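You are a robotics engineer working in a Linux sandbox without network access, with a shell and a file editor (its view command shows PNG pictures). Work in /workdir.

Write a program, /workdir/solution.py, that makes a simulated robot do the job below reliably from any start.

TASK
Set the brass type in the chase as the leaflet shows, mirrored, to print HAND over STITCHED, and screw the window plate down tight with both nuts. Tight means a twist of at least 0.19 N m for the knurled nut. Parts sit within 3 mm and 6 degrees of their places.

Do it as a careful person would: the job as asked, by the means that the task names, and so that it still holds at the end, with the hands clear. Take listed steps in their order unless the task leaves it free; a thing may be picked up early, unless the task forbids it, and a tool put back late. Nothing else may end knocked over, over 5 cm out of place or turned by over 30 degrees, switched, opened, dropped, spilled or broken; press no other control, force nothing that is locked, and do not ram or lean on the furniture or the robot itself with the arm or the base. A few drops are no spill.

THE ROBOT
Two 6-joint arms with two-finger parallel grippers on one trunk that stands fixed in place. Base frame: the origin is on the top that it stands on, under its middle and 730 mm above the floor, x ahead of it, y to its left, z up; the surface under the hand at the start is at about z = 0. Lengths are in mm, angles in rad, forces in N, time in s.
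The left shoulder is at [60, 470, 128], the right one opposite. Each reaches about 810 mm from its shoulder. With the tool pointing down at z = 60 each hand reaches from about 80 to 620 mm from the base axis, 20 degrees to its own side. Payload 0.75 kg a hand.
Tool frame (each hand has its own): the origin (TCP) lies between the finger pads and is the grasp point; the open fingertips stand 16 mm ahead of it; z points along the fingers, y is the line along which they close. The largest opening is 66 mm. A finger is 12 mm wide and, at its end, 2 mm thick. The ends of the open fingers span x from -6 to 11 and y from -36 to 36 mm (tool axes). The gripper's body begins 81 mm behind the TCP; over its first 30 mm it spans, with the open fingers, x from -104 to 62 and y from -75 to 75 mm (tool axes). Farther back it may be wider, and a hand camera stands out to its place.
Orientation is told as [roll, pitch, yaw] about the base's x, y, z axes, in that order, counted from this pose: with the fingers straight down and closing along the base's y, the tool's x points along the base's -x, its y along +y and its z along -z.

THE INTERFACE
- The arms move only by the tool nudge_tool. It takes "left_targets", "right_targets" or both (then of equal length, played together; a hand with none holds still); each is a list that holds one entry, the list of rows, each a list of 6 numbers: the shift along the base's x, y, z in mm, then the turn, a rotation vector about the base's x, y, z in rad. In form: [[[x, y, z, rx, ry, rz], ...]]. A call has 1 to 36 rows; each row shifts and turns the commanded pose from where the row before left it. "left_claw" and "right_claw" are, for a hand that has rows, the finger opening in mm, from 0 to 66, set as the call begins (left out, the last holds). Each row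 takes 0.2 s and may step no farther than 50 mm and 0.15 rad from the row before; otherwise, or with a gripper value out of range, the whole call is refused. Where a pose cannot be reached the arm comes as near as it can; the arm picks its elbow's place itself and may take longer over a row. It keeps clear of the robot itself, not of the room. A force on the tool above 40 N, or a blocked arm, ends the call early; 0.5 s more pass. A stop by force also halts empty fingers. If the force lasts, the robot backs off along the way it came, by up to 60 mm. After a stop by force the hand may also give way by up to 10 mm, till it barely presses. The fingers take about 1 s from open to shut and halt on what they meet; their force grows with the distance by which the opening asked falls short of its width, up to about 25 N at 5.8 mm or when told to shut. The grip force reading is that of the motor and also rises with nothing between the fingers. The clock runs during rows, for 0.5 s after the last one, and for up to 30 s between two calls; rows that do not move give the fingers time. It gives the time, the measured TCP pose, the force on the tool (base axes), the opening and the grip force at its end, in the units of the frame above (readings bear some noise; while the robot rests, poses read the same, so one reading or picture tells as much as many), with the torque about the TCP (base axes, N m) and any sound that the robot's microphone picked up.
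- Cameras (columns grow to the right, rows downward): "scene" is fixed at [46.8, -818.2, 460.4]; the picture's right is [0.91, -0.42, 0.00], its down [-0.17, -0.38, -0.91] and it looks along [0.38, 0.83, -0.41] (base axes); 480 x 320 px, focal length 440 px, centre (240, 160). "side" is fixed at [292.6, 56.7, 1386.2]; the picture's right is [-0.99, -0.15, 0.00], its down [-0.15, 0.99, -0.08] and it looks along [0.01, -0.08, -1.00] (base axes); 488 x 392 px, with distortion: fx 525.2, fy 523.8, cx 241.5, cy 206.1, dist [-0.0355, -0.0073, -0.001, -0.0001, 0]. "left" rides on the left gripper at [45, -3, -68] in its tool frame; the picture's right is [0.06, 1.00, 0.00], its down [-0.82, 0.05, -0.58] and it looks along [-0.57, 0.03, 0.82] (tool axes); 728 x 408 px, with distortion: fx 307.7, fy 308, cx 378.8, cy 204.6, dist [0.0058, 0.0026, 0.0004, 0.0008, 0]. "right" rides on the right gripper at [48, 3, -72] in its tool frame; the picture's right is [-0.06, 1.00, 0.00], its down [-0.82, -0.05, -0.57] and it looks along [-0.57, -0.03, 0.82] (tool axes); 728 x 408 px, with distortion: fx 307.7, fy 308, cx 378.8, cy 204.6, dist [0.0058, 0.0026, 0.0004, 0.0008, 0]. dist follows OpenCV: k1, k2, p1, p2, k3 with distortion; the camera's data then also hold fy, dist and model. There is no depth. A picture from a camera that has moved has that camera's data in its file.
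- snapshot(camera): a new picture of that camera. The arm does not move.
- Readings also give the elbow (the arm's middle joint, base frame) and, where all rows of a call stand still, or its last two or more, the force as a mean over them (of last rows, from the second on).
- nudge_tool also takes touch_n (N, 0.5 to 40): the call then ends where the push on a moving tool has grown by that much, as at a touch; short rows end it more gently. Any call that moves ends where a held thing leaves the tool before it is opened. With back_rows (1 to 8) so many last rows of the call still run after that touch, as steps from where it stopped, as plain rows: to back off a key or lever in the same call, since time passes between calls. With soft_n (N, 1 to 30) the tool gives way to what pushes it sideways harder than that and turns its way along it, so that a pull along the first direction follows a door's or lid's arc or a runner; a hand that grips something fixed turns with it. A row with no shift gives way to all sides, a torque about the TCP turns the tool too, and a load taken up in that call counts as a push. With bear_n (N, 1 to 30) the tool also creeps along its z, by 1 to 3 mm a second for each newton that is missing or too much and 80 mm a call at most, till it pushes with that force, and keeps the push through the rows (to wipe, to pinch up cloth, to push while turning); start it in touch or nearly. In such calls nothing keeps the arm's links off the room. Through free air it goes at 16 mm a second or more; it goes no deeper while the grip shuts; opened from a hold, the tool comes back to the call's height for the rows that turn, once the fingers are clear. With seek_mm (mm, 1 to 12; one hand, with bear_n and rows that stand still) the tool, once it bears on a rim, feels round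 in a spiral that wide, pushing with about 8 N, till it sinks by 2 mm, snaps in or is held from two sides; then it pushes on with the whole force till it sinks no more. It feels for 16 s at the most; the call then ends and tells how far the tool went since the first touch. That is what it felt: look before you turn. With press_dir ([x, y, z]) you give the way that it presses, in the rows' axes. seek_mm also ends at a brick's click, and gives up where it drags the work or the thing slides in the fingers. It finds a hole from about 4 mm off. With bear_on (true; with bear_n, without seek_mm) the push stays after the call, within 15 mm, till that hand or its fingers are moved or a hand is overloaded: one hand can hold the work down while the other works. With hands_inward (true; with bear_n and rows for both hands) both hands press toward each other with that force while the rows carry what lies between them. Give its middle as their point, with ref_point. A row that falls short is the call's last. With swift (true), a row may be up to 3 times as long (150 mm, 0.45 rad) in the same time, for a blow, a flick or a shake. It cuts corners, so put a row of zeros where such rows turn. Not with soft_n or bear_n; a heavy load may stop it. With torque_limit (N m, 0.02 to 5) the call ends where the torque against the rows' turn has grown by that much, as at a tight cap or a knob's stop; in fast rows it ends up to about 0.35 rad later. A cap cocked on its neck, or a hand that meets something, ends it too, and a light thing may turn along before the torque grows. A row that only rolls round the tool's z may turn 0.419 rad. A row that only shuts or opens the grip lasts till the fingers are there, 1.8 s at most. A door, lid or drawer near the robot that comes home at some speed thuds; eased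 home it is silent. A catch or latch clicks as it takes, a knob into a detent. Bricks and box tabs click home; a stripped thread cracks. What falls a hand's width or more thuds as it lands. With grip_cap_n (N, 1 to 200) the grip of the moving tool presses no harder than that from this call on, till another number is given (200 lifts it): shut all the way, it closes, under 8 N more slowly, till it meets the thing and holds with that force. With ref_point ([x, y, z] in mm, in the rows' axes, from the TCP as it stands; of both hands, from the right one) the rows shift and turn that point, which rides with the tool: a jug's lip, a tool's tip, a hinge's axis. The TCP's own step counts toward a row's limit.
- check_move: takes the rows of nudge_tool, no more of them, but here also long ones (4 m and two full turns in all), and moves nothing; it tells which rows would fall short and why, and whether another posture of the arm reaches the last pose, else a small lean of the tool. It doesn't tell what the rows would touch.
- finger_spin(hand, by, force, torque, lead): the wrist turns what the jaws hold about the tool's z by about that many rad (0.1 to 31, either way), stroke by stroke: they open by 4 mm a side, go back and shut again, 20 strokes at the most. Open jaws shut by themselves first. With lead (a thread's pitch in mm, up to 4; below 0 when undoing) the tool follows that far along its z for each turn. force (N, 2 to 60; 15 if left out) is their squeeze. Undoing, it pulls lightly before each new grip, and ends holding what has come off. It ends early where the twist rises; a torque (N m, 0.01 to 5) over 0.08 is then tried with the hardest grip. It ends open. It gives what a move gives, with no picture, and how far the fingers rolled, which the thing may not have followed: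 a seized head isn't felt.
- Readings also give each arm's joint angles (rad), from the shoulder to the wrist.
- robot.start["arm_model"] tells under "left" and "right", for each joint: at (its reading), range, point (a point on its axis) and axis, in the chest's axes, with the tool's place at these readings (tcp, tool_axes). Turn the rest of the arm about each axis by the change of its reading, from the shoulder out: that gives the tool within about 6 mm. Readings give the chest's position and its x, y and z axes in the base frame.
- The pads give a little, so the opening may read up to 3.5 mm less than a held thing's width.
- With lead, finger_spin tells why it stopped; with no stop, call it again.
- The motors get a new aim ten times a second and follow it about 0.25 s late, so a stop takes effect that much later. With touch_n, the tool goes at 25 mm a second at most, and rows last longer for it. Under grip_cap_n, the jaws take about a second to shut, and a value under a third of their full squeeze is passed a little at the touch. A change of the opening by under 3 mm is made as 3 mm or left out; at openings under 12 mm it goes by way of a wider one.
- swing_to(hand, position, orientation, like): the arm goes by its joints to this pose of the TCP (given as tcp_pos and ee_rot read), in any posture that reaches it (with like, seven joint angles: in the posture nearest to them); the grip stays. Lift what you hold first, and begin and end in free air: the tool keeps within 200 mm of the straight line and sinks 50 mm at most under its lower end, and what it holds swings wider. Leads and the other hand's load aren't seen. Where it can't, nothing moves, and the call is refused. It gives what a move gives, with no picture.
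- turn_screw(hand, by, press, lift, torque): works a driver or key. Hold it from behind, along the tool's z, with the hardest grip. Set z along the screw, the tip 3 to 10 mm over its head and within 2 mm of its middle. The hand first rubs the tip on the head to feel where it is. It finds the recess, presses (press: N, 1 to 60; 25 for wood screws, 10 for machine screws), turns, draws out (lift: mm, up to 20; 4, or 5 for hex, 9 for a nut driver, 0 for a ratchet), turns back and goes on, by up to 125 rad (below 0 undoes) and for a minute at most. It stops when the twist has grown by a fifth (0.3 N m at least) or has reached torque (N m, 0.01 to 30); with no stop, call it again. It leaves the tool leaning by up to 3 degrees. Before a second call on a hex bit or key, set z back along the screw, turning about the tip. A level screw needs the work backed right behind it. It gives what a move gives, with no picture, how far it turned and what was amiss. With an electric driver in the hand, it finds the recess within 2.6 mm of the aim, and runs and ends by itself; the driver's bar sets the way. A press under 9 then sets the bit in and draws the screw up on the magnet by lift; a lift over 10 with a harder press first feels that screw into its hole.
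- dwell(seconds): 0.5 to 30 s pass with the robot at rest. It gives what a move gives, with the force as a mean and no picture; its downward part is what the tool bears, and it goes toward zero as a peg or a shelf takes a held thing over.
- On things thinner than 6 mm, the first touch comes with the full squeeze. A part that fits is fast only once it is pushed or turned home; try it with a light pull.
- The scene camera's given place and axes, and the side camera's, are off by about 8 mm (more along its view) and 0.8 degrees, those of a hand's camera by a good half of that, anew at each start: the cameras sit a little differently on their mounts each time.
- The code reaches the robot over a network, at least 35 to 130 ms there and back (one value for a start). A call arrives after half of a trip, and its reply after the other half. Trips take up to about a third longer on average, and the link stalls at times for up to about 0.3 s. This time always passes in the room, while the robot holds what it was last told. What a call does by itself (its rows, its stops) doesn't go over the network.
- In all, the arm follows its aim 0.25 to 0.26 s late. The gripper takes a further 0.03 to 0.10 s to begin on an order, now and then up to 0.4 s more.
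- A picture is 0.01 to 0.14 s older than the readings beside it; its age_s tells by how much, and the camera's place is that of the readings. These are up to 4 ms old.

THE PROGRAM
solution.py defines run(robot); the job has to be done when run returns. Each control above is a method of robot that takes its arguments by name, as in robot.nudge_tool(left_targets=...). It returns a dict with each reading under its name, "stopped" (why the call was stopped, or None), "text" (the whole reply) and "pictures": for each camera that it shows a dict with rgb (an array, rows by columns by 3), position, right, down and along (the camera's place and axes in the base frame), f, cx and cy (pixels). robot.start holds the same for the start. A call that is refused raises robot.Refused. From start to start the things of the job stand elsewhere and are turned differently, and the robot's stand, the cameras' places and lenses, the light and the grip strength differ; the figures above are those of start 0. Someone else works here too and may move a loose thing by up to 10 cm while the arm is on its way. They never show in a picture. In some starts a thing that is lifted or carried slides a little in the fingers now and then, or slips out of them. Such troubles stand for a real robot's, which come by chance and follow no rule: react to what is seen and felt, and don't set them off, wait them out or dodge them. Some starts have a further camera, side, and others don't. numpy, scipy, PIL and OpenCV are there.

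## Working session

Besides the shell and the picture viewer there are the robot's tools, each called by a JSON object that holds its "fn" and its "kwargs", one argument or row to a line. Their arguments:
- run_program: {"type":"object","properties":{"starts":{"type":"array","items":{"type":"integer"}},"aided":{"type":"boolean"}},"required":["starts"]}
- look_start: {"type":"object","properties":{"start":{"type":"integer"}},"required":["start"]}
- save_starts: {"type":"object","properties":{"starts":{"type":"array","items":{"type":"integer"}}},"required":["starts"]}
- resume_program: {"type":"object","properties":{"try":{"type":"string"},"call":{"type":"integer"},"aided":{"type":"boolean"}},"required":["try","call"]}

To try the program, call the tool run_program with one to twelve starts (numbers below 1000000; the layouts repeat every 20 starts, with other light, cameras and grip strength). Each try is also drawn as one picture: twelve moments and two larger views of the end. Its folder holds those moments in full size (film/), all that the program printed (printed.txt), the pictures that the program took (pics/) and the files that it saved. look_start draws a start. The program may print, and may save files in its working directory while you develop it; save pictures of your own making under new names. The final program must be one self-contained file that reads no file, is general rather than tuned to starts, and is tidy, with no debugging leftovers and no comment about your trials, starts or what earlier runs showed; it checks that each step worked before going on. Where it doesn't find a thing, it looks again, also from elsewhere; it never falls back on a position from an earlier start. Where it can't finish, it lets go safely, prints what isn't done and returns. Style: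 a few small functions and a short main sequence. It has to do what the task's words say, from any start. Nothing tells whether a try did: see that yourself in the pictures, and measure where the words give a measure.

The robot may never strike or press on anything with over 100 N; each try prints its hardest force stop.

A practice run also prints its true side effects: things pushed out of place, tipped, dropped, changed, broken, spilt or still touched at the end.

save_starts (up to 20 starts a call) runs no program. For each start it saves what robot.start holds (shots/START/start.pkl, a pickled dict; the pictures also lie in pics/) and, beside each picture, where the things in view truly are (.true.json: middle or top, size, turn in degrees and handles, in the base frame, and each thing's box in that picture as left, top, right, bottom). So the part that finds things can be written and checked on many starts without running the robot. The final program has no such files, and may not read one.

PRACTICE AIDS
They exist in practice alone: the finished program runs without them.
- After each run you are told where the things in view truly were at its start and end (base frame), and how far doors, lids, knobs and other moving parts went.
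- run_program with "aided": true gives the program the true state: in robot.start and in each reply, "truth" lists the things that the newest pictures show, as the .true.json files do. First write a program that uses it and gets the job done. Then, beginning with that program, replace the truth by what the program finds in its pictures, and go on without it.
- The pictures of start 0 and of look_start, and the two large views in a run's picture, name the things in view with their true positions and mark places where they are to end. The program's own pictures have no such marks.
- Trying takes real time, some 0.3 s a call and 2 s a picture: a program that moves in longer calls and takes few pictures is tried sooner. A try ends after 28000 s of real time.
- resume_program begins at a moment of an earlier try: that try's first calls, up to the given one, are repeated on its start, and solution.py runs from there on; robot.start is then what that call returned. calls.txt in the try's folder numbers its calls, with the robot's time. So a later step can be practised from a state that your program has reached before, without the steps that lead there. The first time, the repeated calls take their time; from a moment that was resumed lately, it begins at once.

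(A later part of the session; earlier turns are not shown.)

```bash
cd /workdir && cat src/k_clamp.py src/w_main.py src/h_plan.py
```

```text
def set_plate(bench, seat):
    """Hook the far window over its row, then rock the plate level so that the near row and the studs pass too."""
    arm, slant = bench.arm, (0.17, 0.015)
    approach(bench, seat, (0, 0, 45))
    for firm in (3, 5, 4):
        hover(bench, seat, (-2.5, 2.5, 24, *slant), (1.5, 1.5, 4))
        arm.go(over(bench, seat, -2.5, 2.5, 17.5, *slant), pace=4)
        steps = [(-2.5, 2.5, 13.5, *slant), (-2.5, -1 - firm, 11.5, *slant), (1 + firm, -firm, 10.5, *slant), (0, firm, 9.5, 0.17),
                 (0, firm, 8.5, 0.06), (0, -firm, 7.5, 0.06), (0, -firm, 6), (0, firm, 4), (0, 0, -1)]
        for _ in range(3):
            arm.push(*[over(bench, seat, *step) for step in steps], pace=3)
            watch_chase(bench, 2)
            x, y, z = offset(bench, seat, arm.held.thing.pose)[:3]
            if z < 5:
                let_go(arm, 66)
                return True
            steps = [(firm * np.cos(a), firm * np.sin(a), z - 4, 0, 0, 0.012 * np.sin(2.5 * a)) for a in np.arange(13)]
            steps.append((0, 0, z - 7))
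        arm.go(shift(z=12) @ arm.pose, pace=6)
    return False


WOUND, UNWOUND = -2.9, 2.95  # the last joint at the ends of a stroke
ON_TIP, NEARLY_DOWN = 6.3, 2.1  # a nut's heights over its seat
WIDE = 37  # the opening round a nut


def across(bench, seat):
    """The nut's seat, turned so that a hand over it looks across the chase with most of a stroke before it."""
    seats = [seat @ turn(Z * side * PI / 2) for side in (-1, 1)]
    return max(seats, key=lambda seat: wrap(bench.arm.winding(bench.chase @ seat) + 0.25))


def start_nut(bench, seat):
    """Press the nut lightly on its stud, and slide it about till the stud's tip takes it."""
    arm, aim = bench.arm, np.zeros(2)
    seat = across(bench, seat) @ turn(-Z * heading(arm.held.hold))
    approach(bench, seat, (0, 0, 45))
    hover(bench, seat, (0, 0, 11.5), (1.2, 1.2, 2.5))
    arm.go(over(bench, seat, 0, 0, 8), pace=2)
    for _ in range(6):
        arm.push(over(bench, seat, *aim, 5), pace=1.5)
        watch_chase(bench, 2)
        off = offset(bench, seat, arm.held.thing.pose)
        if norm(off[:2]) < 0.9 and off[2] < ON_TIP + 1.2:
            arm.relax()
            arm.grip(WIDE)
            arm.held, bench.strokes, bench.twists = None, 0, []
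            return True
        aim = 0.6 * aim - off[:2] - 0.5 * unit(off[:2])
    arm.go(shift(z=12) @ arm.pose, pace=6)
    return False


def round_nut(bench, seat, height):
    """The hand's pose round the nut. For the hardest grip the nut lies deeper in the pads, or it would slip out."""
    return bench.chase @ seat @ shift(2.2 * (height < NEARLY_DOWN), 0, 14.9 + 0.35 * height)


def surround_nut(bench, seat, height):
    """Bring the open fingers round the nut on its stud, clear of the plate; the nut's height over its seat."""
    arm = bench.arm
    roll_open(arm, arm.winding(bench.chase @ seat))
    for tries in range(10):
        view = watch_chase(bench, 8, [(MOUNTED[NUT], bench.chase @ seat @ shift(z=height))])
        pose, share, _ = max((fit(view, MOUNTED[NUT], bench.chase @ seat @ shift(z=z), [1, 1, 2, .02, .02, .0002],
                                  [(CHASES[bench.count], bench.chase)], (8, 4, 2, 2)) for z in (height, 1)),
                             key=lambda result: result[1])
        height = offset(bench, seat, pose)[2] if share > 0.6 else height
        hand = round_nut(bench, seat, height)
        off = abs(between(np.eye(4), inv(hand) @ arm.pose))
        if (off < (1.4 + 0.15 * tries, 2.5, 1.3 + 0.2 * max(height, 0), .035, .035, .2)).all():
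            arm.relax(hand)
            return height
        if off[1] > 4.5 and off[2] > 4 + height or off[1] > 9:
            arm.go(arm.pose @ shift(z=max(0, 20 - off[2])), hand @ shift(z=20), pace=12)
        else:
            arm.go(hand, pace=8)
            arm.settle(hand, 1.3)
    raise Trouble("the fingers do not get round the nut")


def roll_open(arm, angle):
    if arm.roll(angle - arm.winding(), torque_limit=0.12):
        raise Trouble("the open fingers have met something")


def grip_nut(bench, seat, height, force):
    bench.arm.take_up_sag(round_nut(bench, seat, height))
    bench.arm.grip(0, grip_cap_n=force)
    bench.strokes += 1
    if bench.arm.opening < 15:
        bench.on_stud = False
        bench.things.append(Thing(NUT, bench.chase @ seat))
        raise Trouble("the nut is not on its stud")


def tight(twists):
    """Whether the highest twists read are well over 0.19 N m, with up to 0.06 N m of them being the wrist's friction."""
    borne = sorted(twist for twist in twists if twist > 0.15)
    return len(borne) > 2 and np.mean(borne[-3:]) > max(0.255, 0.29 - 0.001 * len(borne))


def tighten(arm, twists):
    """One stroke in short steps, noting the twists, till the nut is tight or the fingers begin to slip on it."""
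    step, peak = 0.06, 0
    while arm.winding() > WOUND + 0.3 and arm.opening > 21 and not tight(twists):
        arm.roll(-step)
        twists.append(arm.reply[arm.hand + "_moment"][2])
        step, peak = 0.3 if twists[-1] < 0.1 else 0.06, max(peak, twists[-1])
        if peak > max(0.2, twists[-1] + 0.09):
            break
    arm.relax()


def screw_down(bench, seat):
    """Run the nut down with a light grip, stroke by stroke, and tighten it with the hardest; whether it is tight."""
    arm, seat, height = bench.arm, across(bench, seat), ON_TIP
    if norm(offset(bench, seat, arm.pose)[:3]) > 35:
        arm.travel(bench.chase @ seat @ shift(z=HOVER), WIDE)
        watch_chase(bench, 33)
    while not tight(bench.twists):
        height = surround_nut(bench, seat, height)
        if height < ON_TIP - 3 - 1.2 * bench.strokes:  # it takes the thread with one face only, else it slides down
            bench.things.append(turned_over(Thing(NUT, bench.chase @ seat @ shift(z=height), 1)))
            bench.on_stud = False
            break
        if bench.strokes > 25:
            raise Unfinished("the nut does not get tight")
        if height < NEARLY_DOWN:
            grip_nut(bench, seat, height, FULL)
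            tighten(arm, bench.twists)
        else:
            roll_open(arm, UNWOUND)
            grip_nut(bench, seat, height, 8)
            arm.roll(WOUND - UNWOUND, torque_limit=0.1)
            height -= 0.9
        if arm.opening < 19:
            raise Trouble("the nut has slipped from the fingers")
        arm.grip(WIDE, grip_cap_n=FULL)
    arm.go(arm.pose @ shift(z=18), arm.pose @ shift(z=HOVER), pace=14)
    return tight(bench.twists)


# ---------------------------------------------------------------- the job

def title(name):
    return {BLANK: "blank", "*": "lozenge", UNREAD: "block", NUT: NUT, PLATE: PLATE}.get(name, name + " block")


def seated(bench, thing):
    """Whether the thing is the next part and sits in its place, or is a nut on its stud."""
    name, seat = PARTS[bench.count], SEATS[bench.count]
    limits = (4, 4, 10, .2, .2, 4) if name == NUT else (3, 2.5, 3, .09, .09, .09)
    return thing.name == name and any((abs(offset(bench, seat, twin.pose)) < limits).all() for twin in twins(thing))


def in_place(bench):
    """Whether the part just let go of shows in its seat. If not, it is noted as a loose thing there."""
    view = watch_chase(bench, 8)
    thing = Thing(PARTS[bench.count], bench.chase @ SEATS[bench.count], 1)
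    pose, share, _ = fit(view, SHAPES[thing.name], thing.pose, [2, 2, 2, .02, .02, .04], bench.under(thing))
    if share > (0.47 if thing.name == PLATE else 0.55) and seated(bench, thing._replace(pose=pose)):
        return True
    bench.things.append(thing)
    return False


def ready(bench):
    """Whether the hand holds the next part so that it can put it in."""
    name, held = PARTS[bench.count], bench.arm.held
    return (held.direct and held.thing.name == name and fit_to_set(name, held.hold, 2.5) and bench.troubles < 3
            and effort(bench.arm, over(bench, SEATS[bench.count], 0, 0, 0)) < np.inf)


def attempt(bench):
    """Fetch the next part and put it in, or else put it on the mat for a better grip; whether it is mounted."""
    name, seat = PARTS[bench.count], SEATS[bench.count]
    if not (bench.arm.held or bench.on_stud):
        grip = find(bench, name)
        if not seated(bench, grip.thing):
            pick(bench, grip)
        else:
            bench.forget(*[thing for thing in bench.things if apart(thing, grip.thing) < 5])
            if name != NUT:
                return True
            bench.on_stud = True
    if bench.arm.held:
        if not (ready(bench) and {PLATE: set_plate, NUT: start_nut}.get(name, set_block)(bench, seat)):
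            put_aside(bench)
            return False
        bench.on_stud = name == NUT
    return screw_down(bench, seat) if bench.on_stud else in_place(bench)


def mount(bench):
    """Mount the next part, beginning again after trouble."""
    trouble, bench.failed, bench.on_stud, bench.strokes, bench.twists = None, [], False, 0, []
    for _ in range(20):
        try:
            if trouble:
                regain(bench)
            if isinstance(trouble, ChaseLost):
                bench.find_chase()
            trouble = None
            if attempt(bench):
                bench.count += 1
                return
        except (Trouble, bench.arm.robot.Refused) as error:
            trouble = error
    raise Unfinished(f"the {title(PARTS[bench.count])} could not be put in")


def prepare(bench):
    """Calibrate the cameras and find the things."""
    for _ in range(3):
        try:
            for arm in bench.arms:
                arm.calibrate()
            return bench.survey()
        except (Trouble, bench.arms[0].robot.Refused):
            bench.use(None)
    raise Unfinished("the chase was not found")


def retire(bench):
    """Put down whatever is held, and take the hands clear."""
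    for _ in range(3):
        try:
            if bench.arm:
                regain(bench)
                if bench.arm.held:
                    put_aside(bench)
            return bench.use(None)
        except (Trouble, Unfinished, bench.arm.robot.Refused):
            pass


def run(robot):
    bench = Bench(robot)
    try:
        prepare(bench)
        while bench.count < len(PARTS):
            mount(bench)
        print("The type is set and both nuts are tight.")
    except Unfinished as reason:
        print(f"Not done: {reason}. Still to mount: {', '.join(title(name) for name in PARTS[bench.count:])}.")
    finally:
        retire(bench)


# ---------------------------------------------------------------- choosing a grip

# thing: as it is once the fingers have shut; skew: its pose before that, and hold: the hand's pose, both in its frame;
# lean: about the closing axis when the hand lets go, None if it is to right the thing.
Grip = namedtuple("Grip", "cost arm thing skew hold opening lean direct")
LEANS = np.radians([0, 10, -10, 20, -20, 32, -32])
PAD = shift(3.5, 0, 11)
HOVER, DETOUR, SKEWED = 65, 3.0, 4.0
HOUSING = np.array([[x, y, z] for z, reach in ((81, 104), (104, 125), (170, 125)) for x, y in [
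    (reach, 0), (reach - 8, 30), (reach - 8, -30), (50, 65), (50, -65), (0, 75), (0, -75), (-45, 55), (-45, -55),
    (-62, 0)]] + [[-58, 20, 58], [-58, -20, 58]])


def finger_points(opening, heights=(0, 7, 14, 24)):
    return np.array([[x, side * (opening / 2 + y), h - 16] for h in heights for side in (-1, 1)
                     for x in (-8.9 - 0.18 * h, -3.8, 1.3 + 0.37 * h) for y in (0, 2 + 0.45 * h)])


def crowding(hands, opening, boxes, floor):
    """How close the open hand comes to the boxes at each pose: 0 with room to spare, high if it would touch."""
    local = np.vstack([finger_points(opening), HOUSING])
    margin = np.where(local[:, 2] > 40, 7, 0)
    points = local @ hands[:, :3, :3].transpose(0, 2, 1) + hands[:, None, :3, 3]
    gaps = np.where(margin, points[..., 2] - floor - MAT, 99)
    for pose, size in boxes:
        near = norm(hands[:, :2, 3] - pose[:2, 3]) < 220 + size[0]
        gaps[near] = np.minimum(gaps[near], norm(np.maximum(abs(apply(inv(pose), points[near])) - size, 0)))
    return np.interp((gaps - margin).min(1), [-7, 0, 2.5, 8], [12, 6, 0.6, 0])


def effort(arm, hands):
    return np.maximum(arm.strain(hands), arm.strain(hands @ shift(z=HOVER)))


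def effort_to_set(bench, arm, name, hold):
    """How awkward it is to bring a thing so held to the next seat, tilted as it is on the way in."""
    seat = bench.chase @ SEATS[bench.count]
    return max(effort(arm, seat @ hold), arm.strain(seat @ shift(z=46) @ turn(-0.12 * X * (name != NUT)) @ hold))


def twins(thing):
    """The thing in each pose in which it looks the same."""
    if thing.name != NUT:
        turns = [turn(Z * half) for half in (0, PI)[:1 + (thing.name in HALF_WAY_ROUND)]]
    elif abs(thing.pose[2, 2]) > 0.92:
        turns = [turn(Z * angle) for angle in np.arange(6) * PI / 6]
    else:
        turns = [turn(Z * np.arctan2(thing.pose[2, 1], thing.pose[2, 0]))]
    return [thing._replace(pose=thing.pose @ step) for step in turns]


def shoved(thing):
    """The thing as it is, and as the shutting fingers can turn it: on the spot, and a leaning nut onto its rim."""
    axis, middle = thing.pose[:3, 2], middle_of(thing)
    if thing.name == PLATE or thing.name == NUT and abs(axis[2]) > 0.92:
        return [thing]
    tips = [0 * Z, unit(np.cross(Z, axis)) * np.arcsin(axis[2])] if thing.name == NUT and abs(axis[2]) > 0.3 else [0 * Z]
    turns = [upright(*middle, yaw) @ turn(tip) @ shift(*-middle) for tip in tips for yaw in (0, -0.5, 0.5)]
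    return [thing] + [thing._replace(pose=step @ thing.pose) for step in turns[1:]]


def holds(thing):
    """The ways in which the fingers can take the thing: hold, width and lean."""
    pose, floor, round_ = thing.pose, corners(thing)[:, 2].min(), thing.name == NUT
    widths = {NUT: (None, 26, 9), PLATE: (None, 57.6, None)}.get(thing.name, (14.5, 14, 23))
    for axis, width in enumerate(widths):
        if width is None or abs(pose[2, axis]) > 0.45:
            continue
        for closing in (pose[:3, axis], -pose[:3, axis]):
            up = pose[:3, 2] * np.sign(pose[2, 2]) if abs(pose[2, 2]) > 0.92 else unit(Z - closing * closing[2])
            for lean in [0.7] if round_ and stands(turned_over(thing)) else LEANS:
                axes = np.c_[np.cross(closing, up), closing, up] @ rot(Y * lean)
                if round_ and not stands(thing):
                    pad = pose[:3, 3] + 9.5 * up * (axis == 2)
                elif round_ or thing.name == PLATE:
                    pad = apply(pose, Z * (2.5 - 0.7 * round_)) - 2 * axes[:, 0] * round_
                elif stands(thing):
                    aside = -2.8 - 8 * max(0, axes[:, 2] @ pose[:3, 0]) if axis == 1 else 0
                    pad = apply(pose, (aside, 0, body_top(thing.name) - 4.6))
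                else:
                    pad = apply(pose, Z * (12.5 if axis < 2 else 11))
                hand = frame(axes, pad) @ PAD
                clear = floor + 2 - 0.7 * round_ - apply(hand, finger_points(width, [0]))[:, 2].min()
                yield inv(pose) @ shift(z=max(0, clear) * (thing.name != PLATE)) @ hand, width, lean


def fit_to_set(name, hold, slack=0):
    """Whether a thing so held can go straight to its place, without the fingers meeting the type."""
    limit = {NUT: 0.12, PLATE: 0.45}.get(name, 0.65)
    if abs(hold[1, 1]) < 0.95 or hold[2, 2] < np.cos(limit):
        return False
    if name in (NUT, PLATE):
        return abs(hold[0, 3]) < (5 if name == NUT else 25)
    fingers = apply(hold, finger_points(0, np.arange(0, 20, 1.5)))
    beside = fingers[fingers[:, 2] < body_top(name) + 0.5]
    return len(beside) > 36 and beside[:, 0].max() < 6.5 + slack and beside[:, 2].min() > 5.5


def righting(name, hold):
    """The lean that brings a thing so held nearest to upright, or from its head to its side; the tilt left."""
    tilt = np.arctan2(hold[2, 0], hold[2, 2])
    on_head = tilt > (2.2 if name == NUT else 2.45)
    lean = np.clip(-tilt, -0.8 if on_head and name == NUT else -0.66, 0.58)
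    return lean, tilt + lean - PI / 2 * on_head


def grips(bench, thing):
    """All grips on the thing, with what each costs apart from reaching it."""
    for twin, taken in [(twin, taken) for twin in twins(thing) for taken in shoved(twin)]:
        for hold, width, lean in holds(taken):
            if taken is not twin:
                points = apply(inv(taken.pose @ hold), corners(twin))
                width = 2 * abs(points[(abs(points[:, 0] + 2.5) < 9.5) & (points[:, 2] > -17), 1]).max(initial=width / 2)
            left = righting(thing.name, hold)[1]
            tips = 1.0 if thing.name == NUT else 0.55 if twin.pose[2, 2] > -0.7 else 0.8
            rights = abs(hold[2, 1]) < 0.3 and -0.01 < left < tips
            for arm in bench.arms:
                at_seat = effort_to_set(bench, arm, thing.name, hold) if fit_to_set(thing.name, hold) else np.inf
                direct = at_seat < np.inf if stands(thing) else rights
                onward = DETOUR if not direct else at_seat + 0.2 * (hold[0, 0] < 0) if stands(thing) else 2 * left
                cost = onward + abs(lean) + abs((taken.pose @ hold)[2, 1]) + 0.05 * (arm is not bench.arm)
                yield Grip(cost + SKEWED * (taken is not twin), arm, taken, inv(taken.pose) @ twin.pose, hold,
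                           min(width + 14, 66), None if rights else lean, direct)


def mat_crowding(grip):
    """How close a finger comes to the mat's edge, if the thing lies on the table beside it."""
    view, floor = grip.thing.view, corners(grip.thing)[:, 2].min()
    if view is None or grip.thing.name == PLATE or floor > 12:
        return 0
    ring = view.mat(np.c_[circle(24) + middle_of(grip.thing)[:2], np.full(20, floor + MAT)])
    if (ring > 0).sum() > (0.55 if floor > 7 else 0.8) * (ring != 0).sum():
        return 0
    fingers = apply(grip.thing.pose @ grip.hold, finger_points(grip.opening, np.arange(0, 25, 3)))
    for gap, cost in ((0, 6), (1.5, 3), (3, 1.5), (4.5, 0.5)):
        low = fingers[fingers[:, 2] < floor + MAT + gap] * (1, 1, 0) + Z * (floor + MAT)
        if len(low) and (view.mat(low[:, None] + np.pad(circle(gap, corners=8), ((0, 0), (0, 1)))) > 0).any():
            return cost
    return 0


def resting_place(bench, grip):
    """The best place on the mat for a thing held by this grip: cost, the hand's pose there and the thing at rest."""
    lean, left = righting(grip.thing.name, grip.hold) if grip.lean is None else (grip.lean, 0)
    held = grip.thing._replace(pose=turn(Y * lean) @ inv(grip.hold), view=None)
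    hand = shift(*-middle_of(held)[:2], -corners(held)[:, 2].min()) @ turn(Y * lean)
    rested = held._replace(pose=turn(-Y * left) @ held.pose)
    rested = rested._replace(pose=shift(*-middle_of(rested)[:2], -corners(rested)[:, 2].min()) @ rested.pose)
    places = np.array([upright(*spot, yaw) for spot in SPOTS[bench.free] for yaw in np.arange(12) * PI / 6]).reshape(-1, 4, 4)
    cost = effort(grip.arm, places @ hand) + norm(places[:, :3, 3] - (bench.chase @ SEATS[bench.count])[:3, 3]) / 1000
    best = np.argsort(cost)[:min(500, np.isfinite(cost).sum())]
    if not len(best) or grip.thing.name == PLATE:
        return np.inf, None, None
    places, cost, boxes = places[best], cost[best], bench.obstacles(grip.thing)
    onward = np.full(len(places), DETOUR)
    for then in grips(bench, rested):
        if then.direct and then.cost < DETOUR:
            hands = places @ then.thing.pose @ then.hold
            price = then.cost + effort(then.arm, hands)
            better = price < onward
            price[better] += crowding(hands[better], then.opening, boxes, MAT)
            onward = np.minimum(onward, price)
    cost += onward + crowding(places @ hand, grip.opening, boxes, MAT)
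    return cost.min(), places[cost.argmin()] @ hand, rested._replace(pose=places[cost.argmin()] @ rested.pose)


def lookout(grip):
    return grip.thing.pose @ grip.hold @ shift(-8, 0, HOVER)


def reachable(grip):
    return grip.arm.reaches(lookout(grip), grip.thing.pose @ grip.hold @ shift(z=-4))


def poised(bench, grip):
    """Whether the hand in use is turned about as it is for this grip."""
    return grip.arm is bench.arm and norm(between(grip.arm.pose, grip.thing.pose @ grip.hold)[3:]) < 0.45


def choose_grip(bench, thing, inertia=0.0):
    """The best grip on the thing: one that takes it to its seat or rights it, or else leads to such a one."""
    boxes, options = bench.obstacles(thing), {}
    floor = bench.chase[2, 3] - 15 if bench.under(thing) else corners(thing)[:, 2].min()
    for grip in grips(bench, thing):
        hand = grip.thing.pose @ grip.hold
        cost = grip.cost + effort(grip.arm, hand) + inertia * (not poised(bench, grip))
        if cost < np.inf:
            cost += 2 * sum(norm(between(hand, tried) * [1, 1, 1, 100, 100, 100]) < 30 for tried in bench.failed)
            for narrow in (0, 5, 10)[:1 if thing.name == PLATE else 3]:
                option = grip._replace(opening=grip.opening - narrow)
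                room = crowding(hand[None], option.opening, boxes, floor)[0] + mat_crowding(option) + (narrow / 8.5) ** 3
                options.setdefault((grip.arm, *hand.round(2).flat), []).append(option._replace(cost=cost + room))
    best, count = (np.inf, None), 0
    for grip in sorted((min(same, key=lambda grip: grip.cost) for same in options.values()), key=lambda grip: grip.cost):
        if grip.cost >= best[0] or count == 16:
            break
        reached = reachable(grip) if grip.cost + 0.5 * (not grip.direct) < best[0] else False
        if reached is not False:
            onward = 0 if grip.direct else min(resting_place(bench, grip)[0], 99)
            doubt = 5 * (reached is None and inertia > 0)
            best, count = min(best, (grip.cost + onward + doubt, grip), key=lambda pair: pair[0]), count + 1
    return best[1]
```

```bash
cd /workdir && cat src/a_geom.py src/b_shapes.py src/d_view.py
```

```text
import copy
from collections import namedtuple

import cv2
import numpy as np
from scipy.spatial.transform import Rotation

PI = np.pi
X, Y, Z = np.eye(3)
HANDS = ("left", "right")
Thing = namedtuple("Thing", "name pose quality view", defaults=(0, None))


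class Trouble(Exception):
    """A step did not go as it should."""


class ChaseLost(Trouble):
    """The chase does not show where it was."""


class Unfinished(Exception):
    """The job cannot be finished."""


# ---------------------------------------------------------------- geometry

def rot(vector):
    return cv2.Rodrigues(np.asarray(vector, float))[0]


def rotvec(matrix):
    return Rotation.from_matrix(matrix[:3, :3]).as_rotvec()


def frame(axes=np.eye(3), origin=(0, 0, 0)):
    pose = np.eye(4)
    pose[:3, :3], pose[:3, 3] = axes, origin
    return pose


def shift(x=0.0, y=0.0, z=0.0):
    return frame(origin=(x, y, z))


def turn(vector):
    return frame(rot(vector))


def inv(pose):
    return frame(pose[:3, :3].T, -pose[:3, :3].T @ pose[:3, 3])


def apply(pose, points):
    return np.asarray(points, float) @ pose[:3, :3].T + pose[:3, 3]


def moved(pose, step):
    """The pose shifted by step[:3] and turned by step[3:] about its origin, in base axes."""
    return frame(rot(step[3:]) @ pose[:3, :3], pose[:3, 3] + step[:3])


def between(a, b):
    """The step that takes pose a to pose b."""
    return np.r_[b[:3, 3] - a[:3, 3], rotvec(b[:3, :3] @ a[:3, :3].T)]


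def norm(vector):
    return np.linalg.norm(vector, axis=-1)


def unit(vector):
    return vector / np.maximum(norm(vector), 1e-9)[..., None]


def heading(pose):
    return np.arctan2(pose[1, 0], pose[0, 0])


def wrap(angle, period=2 * PI):
    return (angle + period / 2) % period - period / 2


def upright(x, y, z, yaw):
    return frame(rot(Z * yaw), (x, y, z))


def grid(*axes):
    return np.stack(np.meshgrid(*axes, indexing="ij"), -1).reshape(-1, len(axes))


# ---------------------------------------------------------------- shapes

# An edge between two materials shows in the first colour channel in which their levels differ.
CHANNELS = np.array([[.4, -1.1, .2], [.5, .5, -1], [1, -.5, -.5], [-1.5, 2, -.5], [.33, .33, .33]])
DARK, GOLD, RED, GREEN, LIGHT = range(5)
GROUND, BRASS, GILT, INK, STEEL, PIT, ALLOY, BLACK, JET = range(9)
LEVELS = np.array([[0, 0, 0, 1, 1], [0, 1, 0, 0, 0], [0, 1, 0, 0, 1], [0, 0, 0, 0, 1],
                   [0, 0, 0, 0, 1], [0, 0, 0, 0, 0], [0, 0, 0, 0, 2], [1, 0, 0, 0, 0], [2, 0, 0, 0, 0]])


def box(x0, x1, y0, y1):
    return np.array([[x0, y0], [x1, y0], [x1, y1], [x0, y1]], float)


def circle(radius, x=0.0, corners=20):
    angle = np.arange(corners) * 2 * PI / corners
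    return np.c_[x + radius * np.cos(angle), radius * np.sin(angle)]


def along(a, b, step):
    """Points on a segment, clear of its ends, each with the segment's direction."""
    length = norm(b - a)
    count = max(1, int(length / step))
    share = (np.arange(count) + 0.5) / count
    return np.c_[a + share[:, None] * (b - a), np.tile((b - a) / length, (count, 1))]


def outline(polygon, z, step):
    ring = np.c_[polygon, np.full(len(polygon), z)]
    return np.vstack([along(a, b, step) for a, b in zip(ring, np.roll(ring, -1, 0))])


class Shape:
    """Upright prisms (polygon, bottom, top, top material, side material) and marks on level faces.

    The play is how far the edges of the real thing may lie from these.
    """

    def __init__(self, prisms, step, play=0.0):
        self.parts, self.play, edges = [], play, [np.zeros((0, 6))]
        for polygon, low, high, top, side in prisms:
            sides = np.c_[unit(np.roll(polygon, -1, 0) - polygon) @ [[0, -1], [1, 0]], np.zeros(len(polygon))]
            offsets = np.r_[(sides[:, :2] * polygon).sum(1), high, -low]
            middle = np.r_[polygon.mean(0), (low + high) / 2]
            radius = np.hypot(norm(polygon - middle[:2]).max(), (high - low) / 2)
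            self.parts.append((middle, radius, np.vstack([sides, Z, -Z]), offsets, np.r_[[side] * len(sides), top, side]))
            edges += [outline(polygon, low, step), outline(polygon, high, step)]
            edges += [along(np.r_[p, low], np.r_[p, high], step) for p in polygon]
        self.edges, self.marks = np.vstack(edges), np.zeros((0, 8))

    def mark(self, points, channel, facing=1):
        """Add an outline on a face that looks up or down. Seen from outside, the channel is higher on its left."""
        self.marks = np.vstack([self.marks, np.c_[points, np.tile([channel, facing], (len(points), 1))]])
        return self

    def add(self, other, offset):
        self.parts += [(middle + offset, radius, normals, offsets + normals @ offset, materials)
                       for middle, radius, normals, offsets, materials in other.parts]
        self.edges = np.vstack([self.edges, other.edges[::2] + np.r_[offset, 0, 0, 0]])
        self.marks = np.vstack([self.marks, other.marks[::2] + np.r_[offset, 0, 0, 0, 0, 0]])


def cast(eye, rays, bodies):
    """Distance to the first surface along each ray, and its material."""
    depth, material = np.full(len(rays), 1e4), np.full(len(rays), GROUND)
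    for shape, pose in bodies:
        start, local = apply(inv(pose), eye), rays @ pose[:3, :3]
        for middle, radius, normals, offsets, materials in shape.parts:
            near = np.flatnonzero((local @ (middle - start)) ** 2 > norm(middle - start) ** 2 - radius ** 2)
            slope = local[near] @ normals.T
            reach = (offsets - normals @ start) / np.where(abs(slope) < 1e-9, 1e-9, slope)
            entries = np.where(slope < -1e-9, reach, -1e9)
            face, entry = entries.argmax(1), entries.max(1)
            hit = (entry < np.where(slope >= -1e-9, reach, 1e9).min(1)) & (entry > 0) & (entry < depth[near])
            lit = np.where((materials == BRASS) & (normals @ pose[2, :3] > 0.85), GILT, materials)
            depth[near[hit]], material[near[hit]] = entry[hit], lit[face[hit]]
    return depth, material


# ---------------------------------------------------------------- pictures

def sample(image, pixels):
    flat = np.asarray(pixels, np.float32).reshape(-1, 2)
    rows = np.zeros((-(-len(flat) // 1024) * 1024 or 1024, 2), np.float32)
    rows[:len(flat)] = flat
    values = cv2.remap(image, rows.reshape(-1, 1024, 2), None, cv2.INTER_LINEAR, borderMode=cv2.BORDER_REPLICATE)
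    return values.reshape(len(rows), -1)[:len(flat)].reshape(np.shape(pixels)[:-1] + image.shape[2:])


def camera_pose(picture):
    axes = np.array([picture["right"], picture["down"], picture["along"]]).T
    return frame(rot(rotvec(axes)), picture["position"])


class View:
    """A hand camera's picture, undistorted and colour balanced, with the poses of the camera and the hand."""

    def __init__(self, picture, hand, mount):
        self.focal = np.array([picture["f"], picture.get("fy", picture["f"])])
        self.centre = np.array([picture["cx"], picture["cy"]])
        matrix = np.r_[np.c_[np.diag(self.focal), self.centre], [Z]]
        rgb = cv2.undistort(picture["rgb"], matrix, np.asarray(picture.get("dist", np.zeros(5)), float))
        rgb = cv2.GaussianBlur(rgb.astype(np.float32), (0, 0), 0.6)
        few = rgb[8:-8:4, 8:-8:4].reshape(-1, 3)
        tint = few / (few.mean(1, keepdims=True) + 1)
        grey = few[(abs(tint[:, 1] - tint[:, ::2].mean(1)) < 0.08) & (abs(tint[:, 0] - tint[:, 2]) < 0.3)].mean(0)
        self.rgb = rgb * np.float32(grey.mean() / grey * 100 / np.median(rgb[8:110:4, 8:-8:4].mean(2)))
        self.size = np.array(rgb.shape[1::-1])
        self.hidden = np.zeros(rgb.shape[:2], np.uint8)
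        self.hand, self.pose = hand, hand @ mount

    def hide_fingers(self, opening):
        for side in (-1, 1):
            outer, tip, heel, inner = finger_corners(opening, side)
            ring = self.project(apply(self.hand, [outer + Y * side * 300, outer, tip, heel, 2.3 * inner - 1.3 * heel]))
            self.hide(np.vstack([ring, [ring[-1, 0], 2000], [ring[0, 0], 2000]]))
        return self

    def hide(self, ring):
        ring = ring.round().astype(np.int32)
        cv2.polylines(cv2.fillPoly(self.hidden, [ring], 1), [ring], True, 1, 5)

    def silhouette(self, thing):
        return cv2.convexHull(self.project(corners(thing)).astype(np.float32))[:, 0]

    @property
    def eye(self):
        return self.pose[:3, 3]

    def project(self, points):
        local = apply(inv(self.pose), points)
        return local[..., :2] / np.maximum(local[..., 2:], 1) * self.focal + self.centre

    def rays(self, pixels):
        flat = (np.asarray(pixels, float) - self.centre) / self.focal
        return unit(np.concatenate([flat, np.ones_like(flat[..., :1])], -1) @ self.pose[:3, :3].T)

    def on_level(self, pixels, z):
        rays = self.rays(pixels)
        return self.eye + rays * (z - self.eye[2]) / np.minimum(rays[..., 2:], -0.05)

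    def shows(self, pixels):
        inside = ((pixels > (9, 6)) & (pixels < self.size - 9)).all(-1)
        return inside & (sample(self.hidden, pixels) == 0)

    def mat(self, points):
        """For each point: 1 where the green mat shows, -1 where something else does, 0 where nothing does."""
        pixels = self.project(points)
        colour = sample(self.rgb, pixels)
        return np.where(colour[..., 1] > 1.2 * colour[..., 0], 1, -1) * self.shows(pixels)


def expected_edges(view, shape, pose, others, hidden_too=False):
    """The shape's points that should show as edges, with the picture's normal and colour channel for each."""
    local = np.vstack([np.pad(shape.edges, ((0, 0), (0, 2))), shape.marks])
    if not hidden_too:
        local = local[view.shows(view.project(apply(pose, local[:, :3])))]
    points, ways, facing = apply(pose, local[:, :3]), local[:, 3:6] @ pose[:3, :3].T, local[:, 7]
    pixels, distance = view.project(points), norm(points - view.eye)
    normals = unit(view.project(points + 0.2 * ways) - pixels) @ [[0, -1], [1, 0]]
    rays = view.rays(np.vstack([pixels + 0.7 * normals, pixels - 0.7 * normals, pixels]))
    depth, material = (a.reshape(3, -1) for a in cast(view.eye, rays, [(shape, pose), *others]))
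    contrast = LEVELS[material[0]] - LEVELS[material[1]]
    channel = (contrast != 0).argmax(1)
    sign = np.sign(contrast[np.arange(len(points)), channel]) * (abs(depth[:2] - distance).min(0) < 4)
    sign = np.where(facing, facing * ((view.eye - points) @ pose[:3, 2]) > 0.25 * distance, sign)
    keep = (sign != 0) & (depth[2] > distance - 0.3)
    return local[keep, :3], (normals * sign[:, None])[keep], np.where(facing, local[:, 6], channel)[keep].astype(int)


def find_edges(view, pixels, normals, channel, span):
    """Offset along each normal of the clearest step in colour within the span, and whether it is one."""
    offsets = np.arange(-span - 1, span + 1.01, 0.5)
    sideways = normals @ [[0, 1], [-1, 0]]
    spots = pixels[:, None] + normals[:, None] * offsets[:, None]
    colour = np.mean([sample(view.rgb, spots + s * sideways[:, None]) for s in (-1.5, 0, 1.5)], 0)
    profile = np.einsum("nkc,nc->nk", colour, CHANNELS[channel])
    rise, middles = profile[:, 3:] - profile[:, :-3], (offsets[3:] + offsets[:-3]) / 2
    best = np.clip((rise * (1 - 0.4 * (middles / (span + 1)) ** 2)).argmax(1), 1, len(middles) - 2)
    a, b, c = (rise[np.arange(len(best)), best + k] for k in (-1, 0, 1))
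    offset = middles[best] + 0.25 * np.clip((a - c) / np.minimum(a - 2 * b + c, -1e-6), -2, 2)
    strong = b > 3 + 0.04 * colour.mean((1, 2))
    return offset, strong & view.shows(pixels + normals * offset[:, None])


def fit(view, shape, guess, spread, others=(), spans=(5, 3, 2, 2), axes=np.eye(3)):
    """Move the shape onto its edges in the picture. The spread is that of the guess, along and about the axes.

    Returns the pose, the share of the expected edge points that were found, and their number.
    """
    pose, stiffness = guess, np.kron(np.eye(2), axes) / spread @ (np.kron(np.eye(2), axes) / spread).T
    for span in spans:
        local, normals, channel = expected_edges(view, shape, pose, others)
        if len(local) < 12:
            return pose, 0.0, 0
        pixels = view.project(apply(pose, local))
        offset, valid = find_edges(view, pixels, normals, channel, span)
        targets = pixels + normals * offset[:, None]
        for scale in (span / 2, span / 4, span / 5):
            points = apply(pose, local)
            pixels = view.project(points)
            error = ((targets - pixels) * normals).sum(1)
            slope = np.stack([((view.project(points + 0.1 * a) - pixels) * normals).sum(1) for a in (X, Y, Z)], 1) * 10
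            jacobian = np.c_[slope, np.cross(points - pose[:3, 3], slope)]
            weighted = jacobian.T * (valid / (1 + (error / scale) ** 2) / max(1, scale) ** 2)
            pull = weighted @ error + stiffness @ between(pose, guess)
            pose = moved(pose, np.linalg.solve(weighted @ jacobian + stiffness, pull))
    found = valid & (abs(error) < np.maximum(0.8, shape.play * view.focal[0] / norm(points - view.eye)))
    return pose, found.mean(), found.sum()


def search(view, shape, guess, reach, step, turns=(0,), others=()):
    """The few poses, within reach of the guess along the base's axes and at one of the turns, with the best edges."""
    local, normals, channel = expected_edges(view, shape, guess, others, hidden_too=True)
    shifts = grid(*[np.linspace(-r, r, 2 * round(r / step) + 1) for r in reach])
    near = view.shows(view.project(apply(guess, local) + grid(*[[-r, r] for r in reach])[:, None])).any(0)
    groups = [np.flatnonzero(near & (np.arctan2(*normals.T) % PI // (PI / 6) == k)) for k in range(6)]
    some = np.concatenate([group[::len(group) // 60 + 1] for group in groups])
    if not len(some):
        return [guess]
    blur = 0.5 * step * view.focal[0] / norm(guess[:3, 3] - view.eye)
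    colours, scores, best = cv2.GaussianBlur(view.rgb, (0, 0), blur), [], []
    poses = [moved(guess, np.r_[0, 0, 0, 0, 0, angle]) for angle in turns]
    for pose in poses:
        pixels = view.project(apply(pose, local[some]) + shifts[:, None])
        rise = sample(colours, pixels + 1.3 * blur * normals[some]) - sample(colours, pixels - 1.3 * blur * normals[some])
        scores.append((np.clip((rise * CHANNELS[channel[some]]).sum(-1), -8, 10) * view.shows(pixels)).sum(1))
    scores, ray = np.array(scores), unit(guess[:3, 3] - view.eye)
    for _ in range(4):
        angle, k = np.unravel_index(scores.argmax(), scores.shape)
        best.append(shift(*shifts[k]) @ poses[angle])
        scores[:, norm(np.cross(shifts - shifts[k], ray)) < 2.5 * step] = -np.inf
    return best
```

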